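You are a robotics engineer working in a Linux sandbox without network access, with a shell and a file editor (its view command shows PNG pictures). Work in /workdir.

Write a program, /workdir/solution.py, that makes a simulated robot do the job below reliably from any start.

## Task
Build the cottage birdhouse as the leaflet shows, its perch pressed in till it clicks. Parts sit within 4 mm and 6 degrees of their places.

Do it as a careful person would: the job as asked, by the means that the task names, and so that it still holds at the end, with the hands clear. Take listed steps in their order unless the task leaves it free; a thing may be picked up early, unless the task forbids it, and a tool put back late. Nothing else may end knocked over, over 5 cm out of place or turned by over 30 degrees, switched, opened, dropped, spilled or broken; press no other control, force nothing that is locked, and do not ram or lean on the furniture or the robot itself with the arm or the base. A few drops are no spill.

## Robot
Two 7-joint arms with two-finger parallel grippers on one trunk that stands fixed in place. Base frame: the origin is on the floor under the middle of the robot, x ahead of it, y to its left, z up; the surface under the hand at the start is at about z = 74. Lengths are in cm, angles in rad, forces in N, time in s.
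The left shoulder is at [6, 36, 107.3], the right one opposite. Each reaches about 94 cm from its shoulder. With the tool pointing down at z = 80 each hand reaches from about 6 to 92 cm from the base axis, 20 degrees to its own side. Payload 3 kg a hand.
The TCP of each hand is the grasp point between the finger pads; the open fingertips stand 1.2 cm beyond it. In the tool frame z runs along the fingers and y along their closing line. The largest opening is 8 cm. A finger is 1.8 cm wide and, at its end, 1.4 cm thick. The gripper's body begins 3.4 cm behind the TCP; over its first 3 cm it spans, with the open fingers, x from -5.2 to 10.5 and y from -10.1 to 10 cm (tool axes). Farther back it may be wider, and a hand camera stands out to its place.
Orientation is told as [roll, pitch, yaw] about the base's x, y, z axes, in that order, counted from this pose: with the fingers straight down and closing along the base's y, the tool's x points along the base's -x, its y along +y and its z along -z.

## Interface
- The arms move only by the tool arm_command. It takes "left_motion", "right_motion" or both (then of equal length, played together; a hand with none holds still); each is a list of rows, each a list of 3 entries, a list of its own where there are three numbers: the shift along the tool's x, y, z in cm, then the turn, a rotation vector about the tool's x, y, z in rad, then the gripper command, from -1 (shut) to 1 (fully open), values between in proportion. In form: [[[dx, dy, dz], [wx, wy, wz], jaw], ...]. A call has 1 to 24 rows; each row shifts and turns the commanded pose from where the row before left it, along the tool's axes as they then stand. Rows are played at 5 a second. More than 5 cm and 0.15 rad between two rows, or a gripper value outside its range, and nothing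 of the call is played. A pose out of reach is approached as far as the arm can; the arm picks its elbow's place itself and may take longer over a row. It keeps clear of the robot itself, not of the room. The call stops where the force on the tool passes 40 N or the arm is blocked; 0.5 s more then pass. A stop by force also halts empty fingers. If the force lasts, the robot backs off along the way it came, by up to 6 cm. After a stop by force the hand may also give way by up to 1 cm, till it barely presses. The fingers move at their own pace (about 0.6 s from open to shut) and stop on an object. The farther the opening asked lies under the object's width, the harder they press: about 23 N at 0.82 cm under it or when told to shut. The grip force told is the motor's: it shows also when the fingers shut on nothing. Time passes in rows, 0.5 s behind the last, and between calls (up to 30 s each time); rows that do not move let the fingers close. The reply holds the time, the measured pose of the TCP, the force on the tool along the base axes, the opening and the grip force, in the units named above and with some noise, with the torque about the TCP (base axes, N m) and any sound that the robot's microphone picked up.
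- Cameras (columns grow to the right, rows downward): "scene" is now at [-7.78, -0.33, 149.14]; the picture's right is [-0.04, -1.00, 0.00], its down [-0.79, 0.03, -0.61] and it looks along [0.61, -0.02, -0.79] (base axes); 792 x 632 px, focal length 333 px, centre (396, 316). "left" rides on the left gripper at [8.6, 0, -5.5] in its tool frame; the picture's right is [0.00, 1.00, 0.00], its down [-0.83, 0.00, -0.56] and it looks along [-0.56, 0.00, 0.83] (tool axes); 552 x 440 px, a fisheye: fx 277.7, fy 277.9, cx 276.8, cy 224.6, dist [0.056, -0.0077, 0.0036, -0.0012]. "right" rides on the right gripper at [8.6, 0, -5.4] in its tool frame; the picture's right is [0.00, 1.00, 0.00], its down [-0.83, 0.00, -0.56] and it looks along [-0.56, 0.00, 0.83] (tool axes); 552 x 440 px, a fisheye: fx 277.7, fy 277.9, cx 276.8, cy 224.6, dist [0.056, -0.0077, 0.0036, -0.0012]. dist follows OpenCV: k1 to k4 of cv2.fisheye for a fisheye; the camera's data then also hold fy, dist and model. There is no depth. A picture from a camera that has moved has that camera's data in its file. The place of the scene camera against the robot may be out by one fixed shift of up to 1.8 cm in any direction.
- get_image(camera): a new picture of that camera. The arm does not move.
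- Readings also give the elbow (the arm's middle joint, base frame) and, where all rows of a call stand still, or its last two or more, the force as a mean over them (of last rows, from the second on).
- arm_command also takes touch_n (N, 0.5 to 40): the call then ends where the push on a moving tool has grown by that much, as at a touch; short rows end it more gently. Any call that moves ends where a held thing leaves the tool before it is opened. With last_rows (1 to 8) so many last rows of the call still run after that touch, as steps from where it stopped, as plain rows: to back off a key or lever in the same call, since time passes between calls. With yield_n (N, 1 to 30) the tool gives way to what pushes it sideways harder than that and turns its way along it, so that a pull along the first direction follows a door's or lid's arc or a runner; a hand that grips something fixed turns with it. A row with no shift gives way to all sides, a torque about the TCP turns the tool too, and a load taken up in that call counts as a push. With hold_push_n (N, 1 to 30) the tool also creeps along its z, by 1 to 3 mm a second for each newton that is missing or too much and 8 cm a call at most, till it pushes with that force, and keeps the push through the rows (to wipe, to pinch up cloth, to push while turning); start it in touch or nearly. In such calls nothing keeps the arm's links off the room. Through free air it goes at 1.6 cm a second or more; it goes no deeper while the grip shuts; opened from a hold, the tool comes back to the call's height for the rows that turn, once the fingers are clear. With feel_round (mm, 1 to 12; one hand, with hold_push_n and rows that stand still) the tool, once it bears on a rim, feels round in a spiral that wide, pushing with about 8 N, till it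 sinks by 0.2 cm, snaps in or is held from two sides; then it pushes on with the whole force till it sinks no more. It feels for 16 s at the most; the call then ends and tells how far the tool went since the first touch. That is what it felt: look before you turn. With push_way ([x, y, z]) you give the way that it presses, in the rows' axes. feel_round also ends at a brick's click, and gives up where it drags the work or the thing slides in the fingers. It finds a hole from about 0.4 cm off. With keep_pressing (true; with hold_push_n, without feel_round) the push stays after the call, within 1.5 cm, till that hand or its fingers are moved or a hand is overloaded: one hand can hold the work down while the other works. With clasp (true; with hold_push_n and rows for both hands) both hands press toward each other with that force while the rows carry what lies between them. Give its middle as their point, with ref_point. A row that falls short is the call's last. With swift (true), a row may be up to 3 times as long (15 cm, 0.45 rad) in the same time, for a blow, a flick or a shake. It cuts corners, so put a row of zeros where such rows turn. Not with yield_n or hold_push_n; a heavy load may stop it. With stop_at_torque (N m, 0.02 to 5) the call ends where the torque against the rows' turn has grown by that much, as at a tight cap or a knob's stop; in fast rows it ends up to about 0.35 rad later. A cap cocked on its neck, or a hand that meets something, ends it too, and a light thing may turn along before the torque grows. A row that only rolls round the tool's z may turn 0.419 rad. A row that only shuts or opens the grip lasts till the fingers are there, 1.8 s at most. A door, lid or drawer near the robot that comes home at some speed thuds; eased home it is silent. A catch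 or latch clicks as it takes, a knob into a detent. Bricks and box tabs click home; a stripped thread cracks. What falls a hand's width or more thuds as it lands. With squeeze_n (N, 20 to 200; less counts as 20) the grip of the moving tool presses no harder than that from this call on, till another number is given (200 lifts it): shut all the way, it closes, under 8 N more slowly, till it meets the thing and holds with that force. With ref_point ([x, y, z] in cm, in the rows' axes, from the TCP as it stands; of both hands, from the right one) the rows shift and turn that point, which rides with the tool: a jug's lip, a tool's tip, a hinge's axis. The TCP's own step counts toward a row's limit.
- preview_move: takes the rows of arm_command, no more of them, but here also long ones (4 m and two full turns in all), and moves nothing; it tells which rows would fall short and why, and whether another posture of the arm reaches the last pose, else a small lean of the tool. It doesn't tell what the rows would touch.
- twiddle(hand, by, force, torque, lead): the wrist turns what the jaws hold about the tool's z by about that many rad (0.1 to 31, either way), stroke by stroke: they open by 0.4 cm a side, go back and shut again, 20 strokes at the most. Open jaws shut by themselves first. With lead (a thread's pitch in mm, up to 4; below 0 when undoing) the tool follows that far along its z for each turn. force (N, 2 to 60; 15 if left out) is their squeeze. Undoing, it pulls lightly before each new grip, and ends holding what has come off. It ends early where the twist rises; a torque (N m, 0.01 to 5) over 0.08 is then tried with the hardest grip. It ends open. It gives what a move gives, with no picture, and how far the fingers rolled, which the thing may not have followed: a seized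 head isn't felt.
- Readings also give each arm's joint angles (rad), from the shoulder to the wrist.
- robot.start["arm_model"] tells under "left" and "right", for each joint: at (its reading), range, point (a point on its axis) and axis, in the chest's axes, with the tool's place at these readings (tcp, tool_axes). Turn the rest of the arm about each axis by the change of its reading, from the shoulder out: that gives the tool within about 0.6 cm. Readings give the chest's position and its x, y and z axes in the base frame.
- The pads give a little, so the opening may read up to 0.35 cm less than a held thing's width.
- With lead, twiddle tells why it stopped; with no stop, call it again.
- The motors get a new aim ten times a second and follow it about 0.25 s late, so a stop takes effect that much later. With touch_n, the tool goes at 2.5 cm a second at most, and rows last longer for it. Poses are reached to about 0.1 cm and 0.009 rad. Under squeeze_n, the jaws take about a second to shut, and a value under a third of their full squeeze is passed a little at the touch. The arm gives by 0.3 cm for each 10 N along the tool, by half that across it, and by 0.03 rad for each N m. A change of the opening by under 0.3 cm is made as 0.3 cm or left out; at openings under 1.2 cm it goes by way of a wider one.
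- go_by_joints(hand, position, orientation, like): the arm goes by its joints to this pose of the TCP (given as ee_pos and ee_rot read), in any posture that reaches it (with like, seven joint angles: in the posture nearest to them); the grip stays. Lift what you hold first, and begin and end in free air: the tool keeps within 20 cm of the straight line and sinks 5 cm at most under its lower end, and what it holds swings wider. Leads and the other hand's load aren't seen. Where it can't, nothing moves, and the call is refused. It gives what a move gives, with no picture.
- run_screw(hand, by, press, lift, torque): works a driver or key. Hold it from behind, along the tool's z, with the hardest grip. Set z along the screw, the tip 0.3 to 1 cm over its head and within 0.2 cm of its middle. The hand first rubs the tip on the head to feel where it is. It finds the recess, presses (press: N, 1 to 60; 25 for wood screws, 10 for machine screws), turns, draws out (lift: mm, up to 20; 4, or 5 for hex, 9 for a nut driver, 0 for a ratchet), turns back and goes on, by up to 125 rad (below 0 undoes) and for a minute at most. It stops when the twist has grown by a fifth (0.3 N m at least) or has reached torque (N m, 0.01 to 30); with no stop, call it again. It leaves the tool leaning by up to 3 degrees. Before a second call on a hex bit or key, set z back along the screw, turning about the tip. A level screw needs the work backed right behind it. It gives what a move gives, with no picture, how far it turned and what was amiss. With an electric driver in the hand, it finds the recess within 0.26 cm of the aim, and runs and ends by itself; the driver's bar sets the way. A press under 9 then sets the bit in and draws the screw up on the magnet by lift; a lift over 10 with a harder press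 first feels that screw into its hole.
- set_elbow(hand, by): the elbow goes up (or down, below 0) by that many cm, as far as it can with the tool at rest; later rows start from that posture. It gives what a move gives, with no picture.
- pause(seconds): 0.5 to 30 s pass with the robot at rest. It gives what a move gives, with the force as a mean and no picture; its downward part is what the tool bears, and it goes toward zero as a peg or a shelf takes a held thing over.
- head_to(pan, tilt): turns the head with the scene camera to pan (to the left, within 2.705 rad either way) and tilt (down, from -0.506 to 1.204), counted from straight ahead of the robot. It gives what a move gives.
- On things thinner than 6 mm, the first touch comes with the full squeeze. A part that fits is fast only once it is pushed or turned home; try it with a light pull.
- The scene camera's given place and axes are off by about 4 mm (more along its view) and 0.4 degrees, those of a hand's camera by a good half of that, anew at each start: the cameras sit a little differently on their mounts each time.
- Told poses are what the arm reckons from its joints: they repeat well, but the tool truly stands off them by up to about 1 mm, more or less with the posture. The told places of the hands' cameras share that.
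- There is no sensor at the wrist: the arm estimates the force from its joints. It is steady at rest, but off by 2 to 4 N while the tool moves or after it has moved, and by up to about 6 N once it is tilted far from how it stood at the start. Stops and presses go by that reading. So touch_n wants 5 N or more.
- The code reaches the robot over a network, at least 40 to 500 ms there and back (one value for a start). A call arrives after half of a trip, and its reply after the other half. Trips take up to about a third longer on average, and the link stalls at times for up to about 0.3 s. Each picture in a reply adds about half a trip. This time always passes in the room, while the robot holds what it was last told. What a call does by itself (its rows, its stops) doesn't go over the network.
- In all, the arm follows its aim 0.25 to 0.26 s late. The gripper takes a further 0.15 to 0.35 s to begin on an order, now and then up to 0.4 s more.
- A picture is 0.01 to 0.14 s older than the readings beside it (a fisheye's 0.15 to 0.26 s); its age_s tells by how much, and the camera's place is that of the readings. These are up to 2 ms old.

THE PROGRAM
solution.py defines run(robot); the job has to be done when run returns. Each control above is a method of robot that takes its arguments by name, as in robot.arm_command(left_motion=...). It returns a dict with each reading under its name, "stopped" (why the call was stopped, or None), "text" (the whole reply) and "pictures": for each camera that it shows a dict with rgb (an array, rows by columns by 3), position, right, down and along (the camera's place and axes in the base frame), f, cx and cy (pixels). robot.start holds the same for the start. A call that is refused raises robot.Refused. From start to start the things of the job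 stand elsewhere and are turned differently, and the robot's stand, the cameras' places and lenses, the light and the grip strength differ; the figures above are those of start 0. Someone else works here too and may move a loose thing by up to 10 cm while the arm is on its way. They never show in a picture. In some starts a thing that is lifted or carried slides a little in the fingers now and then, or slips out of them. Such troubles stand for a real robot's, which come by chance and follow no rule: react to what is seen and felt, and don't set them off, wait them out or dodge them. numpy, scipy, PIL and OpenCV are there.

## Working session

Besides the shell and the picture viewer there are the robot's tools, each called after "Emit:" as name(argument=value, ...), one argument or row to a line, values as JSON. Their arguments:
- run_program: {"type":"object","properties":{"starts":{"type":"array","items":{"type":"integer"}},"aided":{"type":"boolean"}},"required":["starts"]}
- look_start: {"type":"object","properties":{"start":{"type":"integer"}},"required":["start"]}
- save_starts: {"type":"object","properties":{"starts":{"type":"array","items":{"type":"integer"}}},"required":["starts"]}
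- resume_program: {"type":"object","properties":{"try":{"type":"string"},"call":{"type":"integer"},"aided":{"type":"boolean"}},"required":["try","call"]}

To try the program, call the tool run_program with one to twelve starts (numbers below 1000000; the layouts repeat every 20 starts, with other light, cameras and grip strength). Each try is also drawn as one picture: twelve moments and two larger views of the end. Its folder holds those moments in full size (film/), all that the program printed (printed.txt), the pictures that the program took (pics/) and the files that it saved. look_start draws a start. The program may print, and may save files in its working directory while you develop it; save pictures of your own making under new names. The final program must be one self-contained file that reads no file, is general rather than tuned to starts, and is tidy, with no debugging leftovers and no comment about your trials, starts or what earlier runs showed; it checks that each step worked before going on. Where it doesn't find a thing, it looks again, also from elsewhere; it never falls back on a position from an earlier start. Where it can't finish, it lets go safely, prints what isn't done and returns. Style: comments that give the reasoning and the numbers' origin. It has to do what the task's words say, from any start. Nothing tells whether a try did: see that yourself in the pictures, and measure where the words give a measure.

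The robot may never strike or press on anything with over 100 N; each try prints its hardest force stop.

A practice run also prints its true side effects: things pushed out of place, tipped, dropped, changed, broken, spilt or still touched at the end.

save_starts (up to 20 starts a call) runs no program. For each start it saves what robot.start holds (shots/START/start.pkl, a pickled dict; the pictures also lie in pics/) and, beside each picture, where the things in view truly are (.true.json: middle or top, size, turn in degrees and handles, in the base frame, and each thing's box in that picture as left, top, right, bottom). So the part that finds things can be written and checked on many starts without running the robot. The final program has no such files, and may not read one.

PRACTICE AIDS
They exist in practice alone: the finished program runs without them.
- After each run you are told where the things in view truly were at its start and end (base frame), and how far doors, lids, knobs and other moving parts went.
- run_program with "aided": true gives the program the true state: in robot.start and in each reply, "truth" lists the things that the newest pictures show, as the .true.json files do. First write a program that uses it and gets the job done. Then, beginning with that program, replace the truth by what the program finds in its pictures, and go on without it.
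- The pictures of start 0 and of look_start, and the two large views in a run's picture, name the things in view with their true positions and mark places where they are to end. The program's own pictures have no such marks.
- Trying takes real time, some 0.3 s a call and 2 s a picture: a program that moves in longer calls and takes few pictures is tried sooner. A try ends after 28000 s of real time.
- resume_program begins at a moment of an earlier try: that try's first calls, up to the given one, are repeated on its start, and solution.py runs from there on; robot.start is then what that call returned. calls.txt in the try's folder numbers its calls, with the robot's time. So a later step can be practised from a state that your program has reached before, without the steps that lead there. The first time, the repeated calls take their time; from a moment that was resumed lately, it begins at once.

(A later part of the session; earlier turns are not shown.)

```bash
cd /workdir && cat src/80_job.py
```

```text
# --------------------------------------------------------------------------------------------------------- the job

# A step of the leaflet: the hand that does it, the part, its seat on the base, and how far it goes down into that.
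Step = collections.namedtuple('Step', 'side shape seat depth')
ENTRANCE_SEAT, ROOF_SEAT = flat(0, -2.5, 0), HOUSE @ shift(z=PEAK + ROOF_THICK)
STEPS = [Step('right', CAKE, raised(CAKE_HOLE, -WELL), WELL), Step('right', PLUG, raised(HOUSE, -WELL), WELL),
         *[Step('left', POST, socket, TENON) for socket in SOCKETS], Step('left', GABLE, flat(0, 7.5, 0), POST_TOP),
         *[Step('left', WINDOW, flat(x, 2.5, 0, 90 * DEG), POST_TOP) for x in (5.5, -5.5)],
         Step('left', ENTRANCE, ENTRANCE_SEAT, POST_TOP), Step('right', PERCH, ENTRANCE_SEAT @ BOSS, PERCH_TENON),
         *[Step('right', FENCE, raised(slot, -SLOT_DEPTH), SLOT_DEPTH) for slot in SLOTS],
         Step('right', ROOF, ROOF_SEAT, 1.6), Step('right', FINCH, ROOF_SEAT, PEG)]
SMALL = (CAKE, PLUG, PERCH, FINCH)           # the parts that lie about loose and are easily moved out of the way
# While the perch is pressed in, the open fingers of the other hand stand behind the rear posts, at about its height. That
# hand leans away from the gable, and less so where the arm would not reach. It comes down from HOVER.
BACKINGS = [tool_at((0, 10.0, 8.5), 90 * DEG, lean * DEG) for lean in (20, 12)]
HOVER = shift(0, 1.0, 7)


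class Job(Hands):
    """The steps of the leaflet."""

    clicked = False                          # whether the perch was heard to click

    def loose(self, shape):
        return [thing for thing in self.every(shape) if thing.holder is not self.base]

    def targets(self, task):
        """Where a step's part may go, and from which side. The finch goes in whichever way round suits the arm."""
        turns = ANY_TURN if task.shape is FINCH else [np.eye(4)]
        return [self.base.pose @ task.seat @ T for T in turns], -self.base.pose[:3, 1] if task.shape is PERCH else Z

    def fits(self, thing, pose, room, spared=()):
        """Would the thing lie on the table at this pose, with that much room round it?"""
        return within(carry(pose, thing.shape.corners)[:, :2], self.table, 2.5) and all(
            gap(thing.shape, pose, other.shape, other.pose, room) >= room
            for other in self.things if other is not thing and other not in spared and other.holder not in spared)

    def backing(self, arm):
        """The pose, in the base's frame, in which that arm can back the house; None if there is none."""
        for T, limit in zip(BACKINGS, (1.2, 2.4)):
            tool, way = self.base.pose @ T, self.way(arm, arm.homes[0], arm.lookout, self.base.pose @ HOVER @ T, 8)
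            if way and way.strain < limit and arm.posture(tool) is not None and min(
                    self.room(arm, tool, 8, self.riders(self.base)), self.arm_room(arm, arm.posture(tool))) > 1.5:
                return T
        return None

    def able(self, task, thing):
        """Yields each arm that can get a step's part to its seat, the handier first, with the grasps that allow it."""
        targets, way = self.targets(task)
        for arm in sorted(self.arms, key=lambda arm: arm.side != task.side):
            if task.shape is not PERCH or self.backing(self.partner(arm)) is not None:
                grasps = [grasp for grasp in task.shape.grasps
                          if any(any(self.options(arm, thing, target, grasp, way)) for target in targets)]
                if grasps:
                    yield arm, grasps

    def can_take(self, arm, thing, grasps):
        return any(any(self.options(arm, thing, thing.pose, grasp)) for grasp in grasps)

    def can_move(self, thing):
        return any(self.can_take(arm, thing, thing.shape.handles or thing.shape.grasps) for arm in self.arms)

    def rehearse(self, site, under):
        """Goes through the job in thought, with the base at `site` and the parts that lie `under` it gone. Returns the
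        small parts to be moved first and those to be moved at their turn, or None if the hands would lack room."""
        before, everything = [(thing, thing.local, thing.holder) for thing in self.things], self.things
        first, later = list(under), []
        self.base.local, self.things = site, [thing for thing in everything if thing not in under]
        try:
            for task in STEPS:
                things = [t for t in everything if t.shape is task.shape and t.holder is not self.base]
                thing = next((t for arm, grasps in self.able(task, things[0]) for t in things
                              if t in under or self.can_take(arm, t, grasps)), None)
                if thing is None:
                    thing = things[0]
                    if task.shape not in SMALL or not any(self.able(task, thing)):
                        _DBG['why'] = task.shape.name, any(self.able(task, things[0]))  #dbg
                        return None
                    (later if self.can_move(thing) else first).append(thing)
                thing.local, thing.holder = task.seat, self.base
                self.things += [thing] * (thing not in self.things)
            return first, later
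        finally:
            self.things = everything
            for thing, local, holder in before:
                thing.local, thing.holder = local, holder

    def choose_site(self):
        """The perch goes in from the front, so the base has to face the robot, where both arms reach well: that is
        round x = 53, y = -1. Returns the site and the parts that have to be moved first."""
        here = levelled(BASE, self.base.pose)
        sites = [here] + [flat(x, y, here[2, 3], yaw * DEG) for x in range(45, 68, 2) for y in range(-25, 14, 2)
                          for yaw in range(-180, 1, 15)]
        small = [thing for thing in self.things if thing.shape in SMALL]
        movable = [thing for thing in small if self.can_move(thing)]
        on_top = [thing for thing in small if gap(BASE, here, thing.shape, thing.pose, 0.2) < 0.2]
        ranked = []
        for site in sites:
            x, y, askew = *site[:2, 3], abs(wrap(yaw_of(site) + 90 * DEG))
            if askew < 91 * DEG and self.fits(self.base, site, 1.5, small):
                ranked.append((((x - 53) / 5) ** 2 + abs(y + 1) / 5 + askew / (15 * DEG) + (site is not here), site))
        best, cost = None, np.inf
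        for price, site in sorted(ranked, key=lambda r: r[0]):
            # Moving a part aside counts as much as 10 cm off the best place. A near thing is not worth more thought.
            under = [t for t in small if gap(BASE, site, t.shape, t.pose, 1.5) < 1.5 or t in on_top]
            if price + 2 * len(under) < cost - 1 and set(under) <= set(movable):
                moves = self.rehearse(site, under)
                if moves and price + 2 * sum(map(len, moves)) < cost:
                    best, cost = (site, [t for t in moves[0] if t in movable]), price + 2 * sum(map(len, moves))
        if best is None:
            raise Trouble('there is no room for the house')
        return best

    def spots(self, thing, rest, site):
        """Yields poses in which a part would rest in nobody's way, and be easy to take with the house at `site`."""
        shape, house = thing.shape, Thing(HOUSE_SPACE, site)
        grasps = [g for g in shape.grasps if from_above(shape, rest, g)] or shape.handles
        headings = np.array([heading(tool) for grasp in grasps for tool in from_above(shape, rest, grasp)])
        centred, now = shift(*-carry(rest, shape.middle)[:2]) @ rest, yaw_of(thing.pose @ inv(rest))
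        # It is best not carried far, and turned so that the hand can come with little turn of its wrist.
        places = sorted(itertools.product(range(36, 76, 3), range(-75, 76, 3), np.arange(8) * 45 * DEG),
                        key=lambda p: np.hypot(*(p[:2] - thing.middle[:2])) / 10 + abs(wrap(p[2] - now)) / 2 +
                        min(wrap(headings + p[2]) ** 2))
        large = [other for other in self.things if other.shape not in SMALL] + [house]
        # If it can be helped, it leaves room for the hand round the other small parts, too.
        for (room, elbow_room, limit), (x, y, yaw) in itertools.product(((3.0, 8.0, 3), (2.0, 4.0, 9)), places[:2500]):
            pose, arm = flat(x, y, 0, yaw) @ centred, self.left if y > 10 else self.right
            self.things.append(house)
            good = self.fits(thing, pose, room) and self.fits(thing, pose, elbow_room, large) and any(
                cost < limit for grasp in grasps for cost, _ in self.options(arm, thing, pose, grasp))
            self.things.remove(house)
            if good:
                yield pose

    def set_aside(self, thing, site):
        """Lays a part down elsewhere, on the best of its sides that it can be tipped onto."""
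        shape = thing.shape
        for rest in shape.rests + shape.falls:
            if any(from_above(shape, rest, g) for g in shape.handles or shape.grasps if from_above(shape, thing.pose, g)):
                try:
                    return self.move(thing, list(itertools.islice(self.spots(thing, rest, site), 8)))
                except OutOfReach:
                    continue
        raise OutOfReach(f'there is no way to move the {thing.name}')

    def put_back(self, arm):
        """Sets the held thing down where it lay, or else on a free spot."""
        thing = arm.load
        grasp = Grasp(inv(thing.local), arm.width, arm.width + 1.0)
        rests = [rest for rest in thing.shape.rests + thing.shape.falls if from_above(thing.shape, rest, grasp)]
        spots = (pose for rest in rests for pose in itertools.islice(self.spots(thing, rest, self.base.pose), 40))
        for pose in itertools.chain([] if thing.origin is None else [thing.origin], spots):
            for _, tool in self.options(arm, thing, pose, grasp):
                return self.lay_down(arm, tool @ thing.local)
        raise Trouble(f'there is nowhere to put the {thing.name} down')

    def place_base(self):
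        for arm in self.arms:
            self.retire(arm)
        site, blocking = self.choose_site()
        dbg('site', site[:2, 3], round(yaw_of(site) / DEG), [t.name for t in blocking])  #dbg
        for thing in blocking:
            self.set_aside(thing, site)
        for _ in range(4):
            distance, angle = apart(self.base.pose, site)
            if distance < 0.8 and angle < 4 * DEG:
                return
            try:
                self.move(self.base, [site])
            except OutOfReach:               # the wrist can't do a half turn in one go; the base is square enough for two
                self.move(self.base, [site @ T for T in QUARTER_TURNS[1::2]])
        raise Trouble('the base does not get to its place')

    def take(self, task):
        """Picks up a part for a step, and returns the arm that holds it."""
        targets, way = self.targets(task)
        for attempt in range(4):
            for arm in self.arms:
                self.park(arm)
            # A part that has got out of its rack may be in the way, so it goes first.
            things = [thing for thing in self.loose(task.shape) if not thing.holder] or self.loose(task.shape)
            choices = []
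            for arm, grasps in self.able(task, things[0]):
                for thing in things:
                    plan = self.plan(arm, thing, targets, grasps, way)
                    if plan:
                        choices.append((plan.cost + 4 * (arm.side != task.side), arm, thing, grasps))
                        break
            if choices:
                _, arm, thing, grasps = min(choices, key=lambda choice: choice[0])
                self.fetch(arm, thing, targets, grasps, way)
                return arm
            if attempt == 3 or things[0].holder:
                raise OutOfReach(f'there is no way to take the {task.shape.name}')
            self.set_aside(things[0], self.base.pose)

    def fit(self, task):
        """Does one step of the leaflet."""
        def seat_for(pose):
            return min((task.seat @ T for T in ANY_TURN), key=lambda T: apart(self.base.pose @ T, pose)[1])

        for thing in self.loose(task.shape):                       # a part may have dropped right into its seat
            if not thing.holder and apart(thing.pose, self.base.pose @ task.seat)[0] < 0.35 and thing.pose[2, 2] > 0.995:
                thing.seat = seat_for(thing.pose)
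                return thing.put(thing.pose, self.base)
        arm = next((arm for arm in self.arms if arm.load), None) or self.take(task)
        thing, seat = arm.load, seat_for(arm.load.goal)
        if task.shape is PERCH:
            self.press_perch(arm)
        else:
            self.insert(arm, seat, task.depth, self.every(ROOF) if task.shape is FINCH else [
                post for post in self.every(POST) if task.depth == POST_TOP and apart(post.seat, seat)[0] < 6])
        self.check_seat(arm, thing, seat)

    def press_perch(self, arm):
        """The house slides at 8 N and the perch takes up to 25 N, so the other hand stands behind the house."""
        helper, wall = self.partner(arm), self.every(ENTRANCE)[0]
        out = -self.base.pose[:3, 1]
        self.travel(arm, shift(*(4 * out)) @ wall.pose @ BOSS @ inv(arm.load.local))
        self.sight(arm, [wall])
        backing, out = self.backing(helper), -self.base.pose[:3, 1]
        if backing is None:
            raise Trouble('the house can not be backed where it stands')
        self.travel(helper, self.base.pose @ HOVER @ backing, 8)
        try:
            helper.go(self.base.pose @ shift(0, 1.0, 0) @ backing, 0.6, touch_n=7)
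            helper.go(self.base.pose @ backing, 0.3)
            clicks = arm.clicks
            self.enter_boss(arm, wall, out)
            # Steps of 2 mm add about 5 N each. The robot would stop by itself at 40 N.
            rest = arm.reading('force') @ out - 7
            for _ in range(14):
                if arm.clicks > clicks or arm.reading('force') @ out - rest > 32:
                    break
                arm.glide(shift(*(-0.2 * out)) @ arm.aim, 0.2)
                dbg('press', arm.pose[:3, 3], arm.reading('force'), arm.reply[helper.side + '_force'], arm.opening)  #dbg
            if arm.clicks == clicks:
                arm.feel_round(-out, 30)
            self.clicked = arm.clicks > clicks
            arm.glide(shift(*((0.3 if self.clicked else 3) * out)) @ arm.pose, 0.2)
            if not self.clicked:
                raise Trouble('the perch does not click')
            self.release(arm, out, 3)
        finally:
            helper.glide(shift(*(-1.0 * out)) @ helper.aim, 0.5)
            helper.glide(helper.lifted(helper.aim, helper.aim[2, 3] + 9), 2.0)
            self.park(helper)

    def enter_boss(self, arm, wall, out):
        """Brings the perch's tenon into its hole, as far as it goes with a light push."""
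        perch, start, clicks = arm.load, PERCH_TENON + 0.3, arm.clicks
        arm.settle(shift(*(start * out)) @ wall.pose @ BOSS @ inv(perch.local))
        for attempt, (x, z) in enumerate(NUDGES[1:]):
            self.line_up(arm, lambda: wall.pose @ BOSS @ shift(x, 0, z), (0, PERCH_TENON, 0), start, out, [wall])
            before = arm.aim
            if arm.feel(-out, start + 0.3, 0.1, 7) > 0.6 and attempt % 3 == 2:
                arm.feel_round(-out, 9)
            if arm.clicks > clicks:
                return
            # The house may have slid, so the picture has to tell how far the tenon is in.
            self.base.local = self.measure([arm.look()], {self.base: LYING}, (12, 8, 5, 3, 2))[self.base][1]
            dbg('perch', (inv(wall.pose @ BOSS) @ perch.pose)[:3, 3], arm.reading('force'))  #dbg
            if (inv(wall.pose @ BOSS) @ perch.pose)[1, 3] > -0.4:
                return
            arm.glide(before, 0.4)
        arm.go(shift(*(2 * out)) @ arm.aim, 1.0)
        raise Trouble('the perch does not find its hole')

    def turn_finch(self):
        """Turns the finch on its peg till it sits across the ridge as in the leaflet."""
        finch = self.every(FINCH)[0]
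        for _ in range(3):
            if finch.holder is not self.base:
                self.fit(STEPS[-1])
            if abs(yaw_of(finch.local)) < 3 * DEG:
                return
            target = upright(self.base.pose @ shift(*finch.local[:3, 3]), finch.pose)
            arm = next((arm for arm in (self.right, self.left) if self.plan(arm, finch, [target], FINCH_TWIST)), None)
            if arm is None:
                raise OutOfReach('there is no way to turn the finch')
            self.park(self.partner(arm))
            self.seize(arm, finch, [target], FINCH_TWIST)
            goal = about(arm.aim[:3, 3], turn(Z, yaw_of(self.base.pose) - yaw_of(finch.pose))) @ arm.aim
            arch = arm.arch(arm.joints, arm.aim, goal, 0)
            try:
                for T in arch.path[1:] if arch else ():
                    arm.go(T, 2.0)
            finally:
                self.release(arm)
            self.check_seat(arm, finch, ROOF_SEAT @ turn(Z, yaw_of(finch.local)))
        raise Trouble('the finch does not turn')

    def steps(self):
        counts = collections.Counter()
        steps = [('survey', self.survey), ('base', self.place_base)]
        for task in STEPS:
            counts[task.shape] += 1
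            number = str(counts[task.shape]) if sum(s.shape is task.shape for s in STEPS) > 1 else ''
            steps.append((f'{task.shape.name} {number}'.strip(), functools.partial(self.fit, task)))
        return steps + [('turn of the finch', self.turn_finch)]

    def recover(self, trouble, afresh):
        """Gets the hands off whatever they may touch, and finds what has been lost. To begin `afresh`, a part is put
        back, and will be taken in another way."""
        lost = trouble.thing if isinstance(trouble, Lost) else None
        for arm in self.arms:
            if not arm.load and arm.jaw == -1:
                arm.grip(arm.width + 1.0)
            if arm.pose[2, 3] < TABLE + 30:
                arm.glide(arm.lifted(arm.aim, arm.aim[2, 3] + 6), 1.0, touch_n=10)
        if lost:
            self.seek(lost)
        for arm in self.arms:
            if arm.load and afresh:
                self.failures.append(arm.load.goal @ inv(arm.load.local))
                self.put_back(arm)

    def attempt(self, name, action, tries=7):
        """Tries a step till it has worked. Tells whether it has."""
        trouble = None
        for k in range(tries):
            try:
                if trouble:
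                    self.recover(trouble, k % 3 == 0)
                action()
                return True
            except (Trouble, self.robot.Refused) as error:
                print(f'{name}: {error}')
                trouble = error
        return False

    def retire(self, arm):
        """Takes a hand out of the way; what it still holds goes back to where it came from."""
        if arm.load:
            self.put_back(arm)
        self.park(arm)

    def work(self, steps):
        """Each step builds on those before it, so the work ends at the first that can't be done."""
        undone = [name for name, _ in itertools.dropwhile(lambda step: self.attempt(*step), steps)]
        for arm in self.arms:
            self.attempt(f'{arm.side} hand', functools.partial(self.retire, arm), 3)
        if not self.clicked and 'perch' not in undone:
            undone.append('the click of the perch')
        print('Not done: ' + ', '.join(undone) if undone else 'The birdhouse is built.')


def run(robot):
    job = Job(robot)
    job.work(job.steps())
```

```bash
cd /workdir && cat src/70_hands.py
```

```text
# ------------------------------------------------------------------------------------------------- handling things

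# Where a part does not go in at the measured place, it is tried beside it, by about the joint's play and then twice that.
NUDGES = [(0, 0), (0, 0)] + [(r * x, r * y) for r in (0.08, 0.16) for x, y in ((0, 1), (0, -1), (1, 0), (-1, 0))]
# A way to bring a thing somewhere: its cost, the posture to set out in, the grasp, and the tool's two poses.
Plan = collections.namedtuple('Plan', 'cost home grasp pick place')


def from_above(shape, pose, grasp):
    """The tool poses for a grasp of a shape at `pose`, as far as they lean by less than 70 degrees."""
    return [tool for tool in (pose @ T @ grasp.tool for T in shape.turns) if tool[2, 2] < -0.34]


def between_pads(way, tool):
    """The direction nearest to `way` in which the hand can go without its pads brushing what stands between them."""
    return unit(way - tool[:3, 1] * (way @ tool[:3, 1]))


class Hands(Bench):
    """Picking things up, laying them down and putting them into their seats."""

    def __init__(self, robot):
        super().__init__(robot)
        self.failures = []                   # tool poses that did not work out; others are tried before them

    def options(self, arm, thing, pose, grasp, way=Z):
        """Yields (cost, tool pose) for each clear way to have the hand on a thing at `pose`, coming from `way`."""
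        blocks = [other for other in self.things if other is not thing and (other is self.base or other.shape.stock)]
        jaws = fingers(grasp.opening)
        for tool in sorted(from_above(thing.shape, pose, grasp), key=lambda T: abs(heading(T))):
            # The fingertips may all but touch the table, the base and the racks; all else is given some room.
            if carry(tool, jaws.corners)[:, 2].min() < TABLE + 0.04 or any(
                    gap(body, tool, block.shape, block.pose, least) < least
                    for block in blocks for body, least in ((jaws, 0.04), (HAND, 0.3))):
                continue
            room = min(self.room(arm, shift(*(k * between_pads(way, tool))) @ tool, grasp.opening, [thing, *blocks], 1.5)
                       for k in (0, 2.5, 7))
            costs = []
            for home in range(len(arm.homes)) if room > 0.25 else ():
                q = arm.posture(tool, home)
                if q is not None and self.arm_room(arm, q) > 1:
                    costs.append(np.sum((q - arm.homes[home]) ** 2) / 4 + (home > 0) + arm.chain.strain(q))
                    if arm.chain.strain(q) < 1:
                        break
            if costs:
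                failures = sum(np.less(apart(tool, T), (2.0, 0.3)).all() for T in self.failures)
                yield min(costs) + 3 * (1.5 - room + failures), tool

    def plan(self, arm, thing, targets, grasps, way=Z):
        """The best way to bring a thing to one of the targets, or None."""
        pairs, plans = [], []
        for grasp in grasps:
            picks = list(itertools.islice(self.options(arm, thing, thing.pose, grasp), 5))
            places = [option for target in targets if picks
                      for option in itertools.islice(self.options(arm, thing, target, grasp, way), 5)]
            pairs += [(grasp.cost + a + b, grasp, pick, place) for a, pick in picks for b, place in places]
        for cost, grasp, pick, place in sorted(pairs, key=lambda pair: pair[0])[:12]:
            for home in range(len(arm.homes)):
                q = arm.posture(pick, home)
                if q is None or any(plan.cost <= cost + 0.3 * home for plan in plans):
                    continue
                arch = arm.arch(q, pick, place, max(pick[2, 3], place[2, 3]) + 8)
                if self.arm_room(arm, q) > 1:                      # without a direct way it can go by its lookout
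                    strain = arch.strain if arch and self.arm_room(arm, arch.joints) > 1 else 6
                    plans.append(Plan(cost + 0.3 * home + max(strain, arm.chain.strain(q)), home, grasp, pick, place))
        return min(plans, key=lambda plan: plan.cost, default=None)

    def seize(self, arm, thing, targets, grasps, way=Z):
        """Takes hold of a thing. Its `goal` is then the pose, of the targets and their equals, that the grip is meant for."""
        if not arm.calibrated:
            self.calibrate(arm)
        for _ in range(5):
            plan = self.plan(arm, thing, targets, grasps, way)
            if plan is None:
                raise OutOfReach(f'there is no way to take the {thing.name}')
            _, home, grasp, pick, place = plan
            dbg('plan', thing.name, arm.side, round(plan.cost, 1), home, pick[:3, 3], round(heading(pick) / DEG), round(heading(place) / DEG))  #dbg
            self.park(arm, home)
            grip, expected = inv(thing.pose) @ pick, thing.pose
            self.failures.append(pick)
            self.travel(arm, shift(*(7 * between_pads(Z, pick))) @ pick, grasp.opening)
            # Only a thing that was seen just now, from straight above, and found where it should be, is reached for.
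            if self.relocate(arm, thing) and np.less(apart(thing.pose, expected), (1.0, 0.15)).all():
                break
            self.failures.pop()
        else:
            raise Trouble(f'the {thing.name} does not stay put')
        # A part that leans in its rack is gripped as if it stood straight; the pads then straighten it.
        pick = upright(thing.pose, thing.holder.pose @ thing.seat if thing.holder else levelled(thing.shape, thing.pose)) @ grip
        arm.settle(shift(*(5 * between_pads(Z, pick))) @ pick)
        arm.go(pick, 0.6, touch_n=8)
        arm.grip(0)
        dbg('width', thing.name, arm.reading('grip_width'), arm.reading('force'), arm.reading('grip_force'))  #dbg
        if not -0.45 < arm.opening - grasp.width < 0.25:
            arm.grip(grasp.opening)
            raise Trouble(f'the jaws missed the {thing.name}')
        self.failures.pop()
        thing.origin = None if thing.holder or leans(thing.shape, thing.pose) else thing.pose
        thing.local = thing.seat = inv(grip)
        thing.holder, thing.goal, arm.load, arm.width = arm, place @ inv(grip), thing, arm.opening

    def fetch(self, arm, thing, targets, grasps, way=Z):
        self.seize(arm, thing, targets, grasps, way)
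        arm.go(raised(arm.aim, 1.0 if thing is self.base else 2.5), 0.6)   # the racks' slots are up to 1.6 deep

    def release(self, arm, way=Z, length=6.0):
        """Opens by 5 mm a side, which disturbs no neighbour, and draws back. What it held is left on the base."""
        if arm.load:
            arm.load.put(arm.load.pose, self.base)
            arm.load = None
        arm.grip(arm.width + 1.0)
        arm.go(shift(*(length * way)) @ arm.aim, 1.5)

    def move(self, thing, targets):
        """Lays a thing down elsewhere on the table, with the nearer arm that can."""
        grasps = thing.shape.handles or thing.shape.grasps
        for arm in sorted(self.arms, key=lambda arm: -arm.sign * (thing.middle[1] - 10)):
            self.park(self.partner(arm))
            self.park(arm)
            if self.plan(arm, thing, targets, grasps):
                self.fetch(arm, thing, targets, grasps)
                self.lay_down(arm, thing.goal)
                self.relocate(arm, thing)
                return
        raise OutOfReach(f'there is no way to move the {thing.name}')

    def lay_down(self, arm, pose):
        """Lowers the held thing to a pose on the table till it is felt to touch, and lets go of it there."""
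        thing = arm.load
        self.travel(arm, raised(pose, 1.5) @ inv(thing.local))
        arm.feel(-Z, 1.6, 0.2, 7)
        arm.load = None
        thing.put(pose)
        self.release(arm)

    def follow_slide(self, view, thing):
        """Notes if a held part has slid in the fingers. Its edges run close together, so that a fit may catch on the
        wrong ones; it is therefore also begun from other places, which have to fit clearly better."""
        down, fits = unit(-view.tool[2, :3] * (1, 0, 1)), []
        for slide in [0 * X, 0.35 * X, -0.35 * X] + [length * down for length in (-0.3, 0.3, 0.6, 1.0, 1.5)]:
            thing.local = shift(*slide) @ thing.seat
            support, local = self.measure([view], {thing: SLID}, (6, 4, 2, 2) if slide.any() else (14, 9, 5, 3, 2))[thing]
            fits.append((support - 0.1 * (slide.any() + np.linalg.norm(slide)), local))
        slid, corners = max(fits, key=lambda fit: fit[0])[1], thing.shape.corners
        # One picture tells depth poorly, so small changes in the grip are not believed in full.
        if np.linalg.norm(carry(slid, corners) - carry(thing.seat, corners), axis=1).max() > 0.2:
            dbg('slid', (slid @ inv(thing.seat))[:3, 3].round(2), rotvec(slid @ inv(thing.seat))[1].round(2), np.round([f[0] for f in fits], 2))  #dbg
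            thing.seat = slid
        thing.local = thing.seat

    def sight(self, arm, also=()):
        """Measures the held part and the base in one picture, so that the camera's own errors cancel."""
        view, thing = arm.look(), arm.load
        self.follow_slide(view, thing)
        self.base.local = levelled(BASE, self.base.local)
        for other in also:
            other.local = other.seat
        fits = self.measure([view], {self.base: LYING, **dict.fromkeys(also, KNOWN)}, (14, 9, 5, 3, 2))
        self.base.local = levelled(BASE, fits[self.base][1])
        fits = self.measure([view], {thing: HELD, self.base: LYING, **dict.fromkeys(also, SEATED)}, (4, 3, 2, 2))
        if max(fits[other][0] for other in (self.base, *also)) < 0.4:
            raise Lost(self.base)
        if fits[thing][0] < 0.25:
            raise Trouble(f'the {thing.name} does not sit in the fingers as it should')
        for other, (support, local) in fits.items():
            if support > 0.3 or other is self.base:
                other.local = local
        return view

    def line_up(self, arm, seat, tip, height, way, also=()):
        """Brings the held part's `tip` to `height` over where it enters. `seat` gives the part's aim in the room."""
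        thing = arm.load
        for attempt in range(5):
            view = self.sight(arm, also=also)
            want, have = shift(*(height * way)) @ seat(), view.tool @ thing.local
            error = carry(want, tip) - carry(have, tip)
            askew = rotvec(want @ inv(have))
            dbg('line_up', error.round(3), askew.round(3))  #dbg
            across = np.linalg.norm(np.cross(error, way))
            if np.linalg.norm(askew) > 0.012 and attempt < 2:
                arm.settle(want @ inv(thing.local))
                continue
            if across > 0.025 or abs(error @ way) > 0.1:
                arm.glide(shift(*error) @ arm.aim, 0.8)
            if across < 0.15:
                return
        raise Trouble(f'the {thing.name} will not line up')

    def insert(self, arm, seat, depth, hosts=()):
        """Puts the held part down into its seat, which is `depth` deep. `hosts` are the parts that take it, if not the
        base: the two posts for a wall, the roof for the finch."""
        thing = arm.load
        tip = (0, 0, thing.shape.corners[:, 2].min())

        def aim():
            if len(hosts) != 2:
                return hosts[0].pose @ inv(hosts[0].seat) @ seat if hosts else self.base.pose @ seat
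            a, b = (carry(post.pose, (0, 0, POST_TOP)) for post in hosts)
            yaw = yaw_of(self.base.pose @ seat)
            return flat(*(a + b)[:2] / 2, self.base.pose[2, 3], yaw + wrap(np.arctan2(*(b - a)[1::-1]) - yaw, np.pi))

        self.travel(arm, raised(self.base.pose @ seat, depth + 2.5) @ inv(thing.local))
        self.sight(arm, hosts)
        arm.settle(raised(aim(), depth + 0.4) @ inv(thing.local))
        # Each push is long enough to meet the seat's floor, even if the part is 4 mm higher than it seems.
        first = min(depth, 1.6) + 0.4
        for x, y in NUDGES:
            self.line_up(arm, lambda: aim() @ shift(x, y), tip, depth + 0.4, Z, hosts)
            left = arm.feel(-Z, first + 0.4, 0.12, 7) - 0.4
            dbg('left', round(left, 2), arm.reading('force'))  #dbg
            if left < 0.55:
                break
            arm.go(raised(arm.aim, first - left), 0.5)
        else:
            raise Trouble(f'the {thing.name} does not go in')
        if depth > first:
            left = arm.feel(-Z, depth + 0.4 - first + left - 0.7, 0.4, 8)
            left = arm.feel(-Z, 0.7 + left + 0.4, 0.12, 7) - 0.4
            dbg('left', round(left, 2), arm.reading('force'))  #dbg
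            if left > 0.7:
                raise Trouble(f'the {thing.name} sticks {left:.1f} cm above its seat')
        self.release(arm)
        dbg('rel', (inv(seat) @ thing.local)[:3, 3])  #dbg

    def check_seat(self, arm, thing, seat):
        """Looks, also from farther up, whether a part that has left the hand sits in its seat."""
        thing.local = thing.seat = seat
        for height in (0, 5):
            arm.go(raised(arm.aim, height), 2.0, slack=1.5)
            if thing in self.locate(arm.look(), thing):
                return
        raise Lost(thing, 'is not seen in its seat')
```

```bash
cd /workdir && cat src/60_bench.py
```

```text
# ----------------------------------------------------------------------------------------- knowing where things are

# How far a thing may be from where it is thought to be: a shift and a turn along the axes of what carries it.
LYING = (0.3, 0.3, 0.03, 0.002, 0.002, 0.03)           # on the table, it can only slide and turn
SLID = (0.3, 0.03, 0.3, 0.008, 0.04, 0.008)            # between the pads, likewise
HELD = (0.05, 0.03, 0.03, 0.008, 0.005, 0.008)         # if it has not slid, it sits much as it was gripped
SEATED = (0.05, 0.05, 0.03, 0.003, 0.003, 0.04)         # in its seat, it has only the joint's play
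RACKED = (0.06, 0.04, 0.02, 0.025, 0.005, 0.008)       # the racks' slots let a part lean
TUMBLED = (0.4, 0.4, 0.4, 0.1, 0.1, 0.1)               # after a fall, it may lean any way
KNOWN = (1e-4,) * 6


class Bench:
    """The two arms, and what is known of the things on the table."""

    def __init__(self, robot):
        self.robot, self.things = robot, []
        self.left, self.right = self.arms = Arm(robot, 'left'), Arm(robot, 'right')
        self.base = self.table = None
        self.head_shift = np.zeros(3)        # correction of the scene camera's told place

    def every(self, shape):
        return [thing for thing in self.things if thing.shape is shape]

    def partner(self, arm):
        return self.left if arm is self.right else self.right

    def riders(self, holder):
        return [thing for thing in self.things if thing.holder is holder]

    def overview(self):
        view = View(self.robot.get_image(camera='scene')['pictures']['scene'])
        view.pose = shift(*self.head_shift) @ view.pose
        view.screens = [(shape, arm.pose) for arm in self.arms for shape in (HAND, fingers(arm.opening))]
        return view

    def lookouts(self):
        """Sets of views of the table: first from the side, then with each hand farther in and out."""
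        for arm in self.arms:
            self.park(arm)
        yield [self.overview(), self.left.look(), self.right.look()]
        for arm, x, y in ((self.right, 48, -12), (self.right, 66, -30), (self.left, 52, 15), (self.right, 44, -55)):
            self.travel(arm, tool_at((x, y, 107), 0, 25 * DEG))
            view = arm.look()
            self.park(arm)
            yield [view]

    def survey(self):
        """Finds everything on the table. Large things go first, so that their colours can't pass for small ones."""
        missing = [shape for shape in (BASE, ROOF, WALL_RACK, POST_RACK, FENCE_RACK, LEAFLET, CAKE, FINCH, PLUG, PERCH)
                   if not self.every(shape)]
        for views in self.lookouts():
            if self.table is None:
                self.set_head_right(*views)
            for shape in list(missing):
                pose = find(shape, self.searches(views, self.things))
                if pose is not None:
                    missing.remove(shape)
                    thing = Thing(shape, pose)
                    self.things += [thing] + [Thing(part, T, thing) for part, T in shape.stock]
            if not set(missing) - {LEAFLET}:
                self.base = self.every(BASE)[0]
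                return
        raise Trouble('not found: ' + ', '.join(shape.name for shape in missing))

    def set_head_right(self, scene, *hands):
        """The scene camera may be 2 cm off its told place. The base, as the hands see it, shows by how much."""
        pose = find(BASE, self.searches(hands, ()))
        if pose is not None:
            x, support = align([(scene, BASE, [])], lambda x: [inv(shift(*x) @ scene.pose) @ pose], [1, 1, 1],
                               (10, 8, 5, 3, 2))
            if support[0] > 0.3:
                self.head_shift, scene.pose = x, shift(*x) @ scene.pose
        self.table = Search(scene).table()

    def measure(self, views, spreads, reaches=(6, 4, 2, 2)):
        """Fits things to views; `spreads` maps each to how far off it may be. What rides on a thing goes with it.
        Returns for each the share of its edges that the two best views bear out, and its new pose in its holder."""
        things = list(spreads)
        frames = [np.eye(4) if thing.holder in self.arms else
                  shift(*carry(thing.local, (0, 0, 0) if thing.holder else thing.shape.middle)) for thing in things]

        def local(thing, x):
            if thing not in spreads:
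                return thing.local
            k = things.index(thing)
            return frames[k] @ step(x[6 * k:6 * k + 6]) @ inv(frames[k]) @ thing.local

        def pose(thing, x, view):
            if thing.holder in self.arms:
                return (view.tool if thing.holder is view.arm else thing.holder.pose) @ local(thing, x)
            return local(thing, x) if thing.holder is None else pose(thing.holder, x, view) @ local(thing, x)

        def screens(thing, view):
            eye, still = view.pose[:3, 3], np.zeros(6 * len(things))
            far = np.linalg.norm(thing.middle - eye) + thing.shape.radius
            return view.screens + [(other.shape, pose(other, still, view)) for other in self.things if other is not thing
                                   and np.linalg.norm(other.middle - eye) - other.shape.radius < far]

        pairs = list(itertools.product(things, views))
        x, support = align([(view, thing.shape, screens(thing, view)) for thing, view in pairs],
                           lambda x: [inv(view.pose) @ pose(thing, x, view) for thing, view in pairs],
                           np.concatenate(list(spreads.values())), reaches)
        support = np.sort(support.reshape(len(things), -1))[:, -2:].mean(axis=1)
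        len(things) > 1 and dbg('fit', getattr(views[0], 'n', ''), *[f'| {t.name} {s:.2f} ' + ' '.join('%.2f' % v for v in x[6 * k:6 * k + 3]) + ' r ' + ' '.join('%d' % (1e3 * v) for v in x[6 * k + 3:6 * k + 6]) for k, (t, s) in enumerate(zip(things, support)) if spreads[t] is not KNOWN and (k < 2 or len(things) < 5 or s < .6)])  #dbg
        return {thing: (support[k], local(thing, x)) for k, thing in enumerate(things)}

    def searches(self, views, known):
        """The views, ready for a search by colours that leaves out what the `known` things hide."""
        for view in views:
            view.search = view.search or Search(view, self.table)
            view.search.reopen([(thing.shape, thing.pose) for thing in known])
        return [view.search for view in views]

    def lookalikes(self, thing):
        """The other things whose colours could pass for this one's."""
        def tints(shape):
            return {'wood' if colour in ('cork', 'rack') else colour for colour, _ in shape.patches[:2 - bool(shape.stock)]}
        return [other for other in self.things
                if other is not thing and (other.shape is LEAFLET or tints(other.shape) & tints(thing.shape))]

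    def identify(self, thing, views):
        """Seeks a thing however it lies. Returns the support of its edges, the agreement of its colours, and its pose."""
        searches, fits = self.searches(views, self.lookalikes(thing)), [(0, 0, 0, None)]
        before = thing.local, thing.holder
        for guess in find_fallen(thing.shape, searches):
            for T in [np.eye(4)] + thing.shape.mistakes:
                thing.put(guess @ T)
                pose = levelled(thing.shape, self.measure(views, {thing: TUMBLED}, (8, 5, 3, 2))[thing][1])
                thing.put(pose)
                support, pose = self.measure(views, {thing: LYING}, (3, 2))[thing]
                colours = agreement(thing.shape, searches, pose, np.eye(4))
                fits.append((support + colours + 0.1 * (not leans(thing.shape, pose)), support, colours, pose))
        thing.local, thing.holder = before
        _DBG['fits'] = fits  #dbg
        return max(fits, key=lambda fit: fit[0])[1:]

    def locate(self, view, thing):
        """Measures a thing together with what it stands in, or what stands in it: first as one, then each part for
        itself. Returns those of them that the picture shows."""
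        whole = thing.holder or thing
        riders, before, searches = self.riders(whole), whole.local, self.searches([view], self.lookalikes(thing))

        def colours():
            return agreement(thing.shape, searches, thing.pose, np.eye(4))

        for rider in riders:
            rider.local = rider.seat
        tries = []
        for T in [np.eye(4)] + whole.shape.mistakes:
            whole.local = levelled(whole.shape, before @ T)
            fits = self.measure([view], {whole: LYING, **dict.fromkeys(riders, KNOWN)}, (12, 8, 5, 3, 2))
            whole.local = fits[whole][1]
            tries.append((fits[whole][0] + colours(), fits))
        fits = max(tries, key=lambda t: t[0])[1]
        whole.local = fits[whole][1]
        if riders:
            play = SEATED if whole is self.base else RACKED
            fits = self.measure([view], {whole: LYING, **dict.fromkeys(riders, play)}, (10, 6, 3, 2, 2))
            whole.local = fits[whole][1]
        if whole.shape.stock and thing is not whole:               # its top may lean farther than one fit reaches
            for lean in (0.03, -0.03):
                thing.local = thing.seat @ turn(X, lean)
                fits[thing] = max(fits[thing], self.measure([view], {thing: RACKED})[thing], key=lambda fit: fit[0])
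        thing.local = fits[thing][1]
        # A part that is there shows at least 0.7 of its edges; its empty seat may show 0.4 of them, but not its colour.
        shown = {other: fits[other][0] > 0.5 for other in fits}
        shown[thing] = fits[thing][0] > 0.3 and fits[thing][0] + 0.4 * colours() > 0.6
        dbg('locate', getattr(view, 'n', ''), thing.name, round(fits[thing][0], 2), round(colours(), 2), np.round([t[0] for t in tries], 2), shown[thing])  #dbg
        for rider in riders:
            rider.local = fits[rider][1] if shown[rider] else rider.seat
        if not any(shown.values()):
            whole.local = before
        return [other for other in fits if shown[other]]

    def relocate(self, arm, thing):
        """Measures a thing; if it isn't where it was, it is sought. Tells whether it was found at the first look."""
        seen = self.locate(arm.look(), thing)
        if thing not in seen:
            self.seek(thing if seen else thing.holder or thing)
        return thing in seen

    def circle(self, arm, point, stations):
        """Views of a point from those of the stations, given as (yaw, lean, distance), that the hand can get to."""
        views = []
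        for yaw, lean, distance in stations:
            for extra in (0, 5, 10):
                T = arm.eye_on(point, distance + extra, -arm.sign * yaw * DEG, lean * DEG)
                if arm.posture(T) is not None and min(self.room(arm, T), self.arm_room(arm, arm.posture(T))) > 2.5:
                    self.travel(arm, T)
                    views.append(arm.look())
                    break
        return views

    def close_views(self, thing):
        """Views of where a thing is thought to be, from far enough to clear it however it stands."""
        views, point = [], np.r_[thing.middle[:2], TABLE + 2]
        for arm in sorted(self.arms, key=lambda arm: -arm.sign * (point[1] - 5)):
            if len(views) < 2 and not arm.load:
                self.park(self.partner(arm))
                if not arm.calibrated and thing is not self.base:
                    self.calibrate(arm)
                views += self.circle(arm, point, ((0, 25, 30), (-55, 0, 30), (55, 0, 30), (130, 10, 30)))
        return views

    def seek(self, thing):
        """Finds a thing that has fallen or been moved: round where it was last, or else anywhere on the table."""
        thing.put(flat(*thing.pose[:2, 3], 0, yaw_of(thing.pose)) @ thing.shape.rests[0])
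        for views in itertools.chain([self.close_views(thing)], self.lookouts()):
            for again in (True, False):
                support, colours, pose = self.identify(thing, views) if views else (0, 0, None)
                dbg('seek', thing.name, [getattr(v, 'n', '') for v in views], round(support, 2), round(colours, 2), None if pose is None else (carry(pose, thing.shape.middle).round(1), pose[2, :3].round(2), levelled(thing.shape, pose) is not pose))  #dbg
                if colours < 0.3:
                    break
                thing.put(pose)
                if support > 0.5 and sum(np.linalg.norm(view.pose[:3, 3] - thing.middle) < 42 for view in views) > 1:
                    return
                views = self.close_views(thing) if again else []
        raise Lost(thing, 'is not to be found')

    def calibrate(self, arm):
        """Finds the true place of a hand's camera from views of the base that it takes from all sides. If the base is
        out of its reach as yet, the told place has to do for the time being."""
        views = self.circle(arm, self.base.pose[:3, 3].copy(), (
            (0, 10, 36), (0, 25, 22), (60, 15, 22), (120, 15, 22), (170, 0, 28), (-60, 15, 22), (-90, -10, 28), (0, 0, 23)))
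        if len(views) > 2:
            if not self.locate(views[0], self.base):
                raise Lost(self.base)
            pose = levelled(BASE, self.base.pose)
            others = [(thing.shape, thing.pose) for thing in self.things if thing is not self.base]
            x, support = align([(view, BASE, view.screens + others) for view in views],
                               lambda x: [inv(view.pose @ step(x[6:])) @ pose @ step(x[:6]) for view in views],
                               (0.5, 0.5, 0.1, 0.002, 0.002, 0.03) + (0.3,) * 3 + (0.006,) * 3, (12, 8, 5, 3, 2, 2))
            dbg('calib', arm.side, x.round(3), support.round(2))  #dbg
            if np.median(support) < 0.6:
                raise Trouble(f'the views of the {arm.side} camera do not agree')
            self.base.local, arm.mount, arm.calibrated = pose @ step(x[:6]), arm.mount @ step(x[6:]), True
        self.park(arm)

    # ----------------------------------------------------------------------------------------------- moving about

    def obstacles(self, arm, spared=()):
        return [(t.shape, t.pose) for t in self.things if t not in spared and arm not in (t.holder, t.carrier)] + [
            (HAND, self.partner(arm).aim)]

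    def headroom(self, points):
        """How far points are from the table's top and from the porch's wall, which is 18 to 20 cm to its right."""
        return np.minimum(points[:, 2] - TABLE, points[:, 1] - (-70 if self.table is None else self.table[0, 1] - 16))

    def room(self, arm, tool, opening=None, spared=(), limit=3.0):
        """The least gap between the hand at `tool`, with what it holds, and all but the `spared` things."""
        bodies = [(HAND, tool), (fingers(arm.opening if opening is None else opening), tool)]
        if arm.load:
            bodies += [(t.shape, tool @ inv(arm.pose) @ t.pose) for t in [arm.load] + self.riders(arm.load)]
        return min(self.headroom(carry(tool, HAND.corners)).min(),
                   *(gap(*body, *other, limit) for other in self.obstacles(arm, spared) for body in bodies))

    def arm_room(self, arm, joints, limit=3.0):
        """The same for wrist and forearm at these joint angles."""
        balls, radii, other = arm.chain.balls(joints), Chain.BALLS[:, 2], self.partner(arm)
        gaps = [(cdist(carry(pose, shape.skin), balls) - radii).min() for shape, pose in self.obstacles(arm)
                if (cdist([carry(pose, shape.middle)], balls) - radii).min() < shape.radius + limit]
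        return min(limit, (self.headroom(balls) - radii).min(), *gaps,
                   (cdist(other.chain.balls(other.joints), balls) - radii - radii[:, None]).min())

    def way(self, arm, joints, start, goal, opening=None):
        """The lowest arch that clears everything by 2 cm, or a higher one if that spares the joints; else None."""
        best = None
        # Between a high and a low pose the way slopes, down to 8 cm over the low one. The arm reaches farther there.
        low, high = sorted([start[2, 3], goal[2, 3]])
        for height in np.arange(min(high, low + 8), 124, 2.0):
            arch = arm.arch(joints, start, goal, height)
            if arch and (best is None or arch.strain < best.strain - 0.6) and self.room(arm, arch.path[0], opening) > 2 \
                    and all(self.room(arm, T, opening) > 2 and self.arm_room(arm, q) > 1.5 for T, q in arch.crossing):
                best = arch
                if best.strain < 2:
                    break
        return best

    def follow(self, arm, arch, goal, opening=None):
        arm.go(arch.path[0], slack=1.5)
        if opening is not None:
            arm.set_jaws(opening)
        for T in arch.path[1:]:
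            arm.go(T, slack=1.5)
        arm.go(goal)
        dbg('joints', (arm.joints - arch.joints).round(2), round(arch.strain, 2)) if np.abs(arm.joints - arch.joints).max() > .25 else 0  #dbg

    def travel(self, arm, goal, opening=None):
        """Goes up, across and down to `goal`; if need be by way of the lookout, where it can change its posture."""
        arch = self.way(arm, arm.joints, arm.aim, goal, opening)
        if (arch is None or arch.strain > 3.6) and not (arm.load and arm.load is self.base):
            ways = [self.way(arm, q, arm.lookout, goal, opening) for q in arm.homes]
            strains = [way.strain if way else np.inf for way in ways]
            if min(strains) < (arch.strain - 1 if arch else np.inf):
                dbg('detour', arch and arch.strain, strains)  #dbg
                self.park(arm, int(np.argmin(strains)))
                arch = self.way(arm, arm.joints, arm.aim, goal, opening)
        if arch is None:
            raise Trouble(f'there is no clear way for the {arm.side} hand')
        self.follow(arm, arch, goal, opening)

    def park(self, arm, home=0):
        """Takes a hand to its lookout. Turning to and fro lets the elbow wander, so that is set right there, too."""
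        if max(apart(arm.aim, arm.lookout)) > 0.2:
            arch = self.way(arm, arm.joints, arm.aim, arm.lookout)
            try:
                if arch:
                    self.follow(arm, arch, arm.lookout)
            except Lost:
                raise
            except Trouble:
                arch = None
            if arch is None:                 # no straight way leads out of this posture, but one by the joints does
                arm.glide(arm.lifted(arm.aim, 112), 2.0, touch_n=10)
        if max(apart(arm.aim, arm.lookout)) > 0.2 or np.abs(arm.joints - arm.homes[home]).max() > 0.2:
            arm.go_home(home)
```

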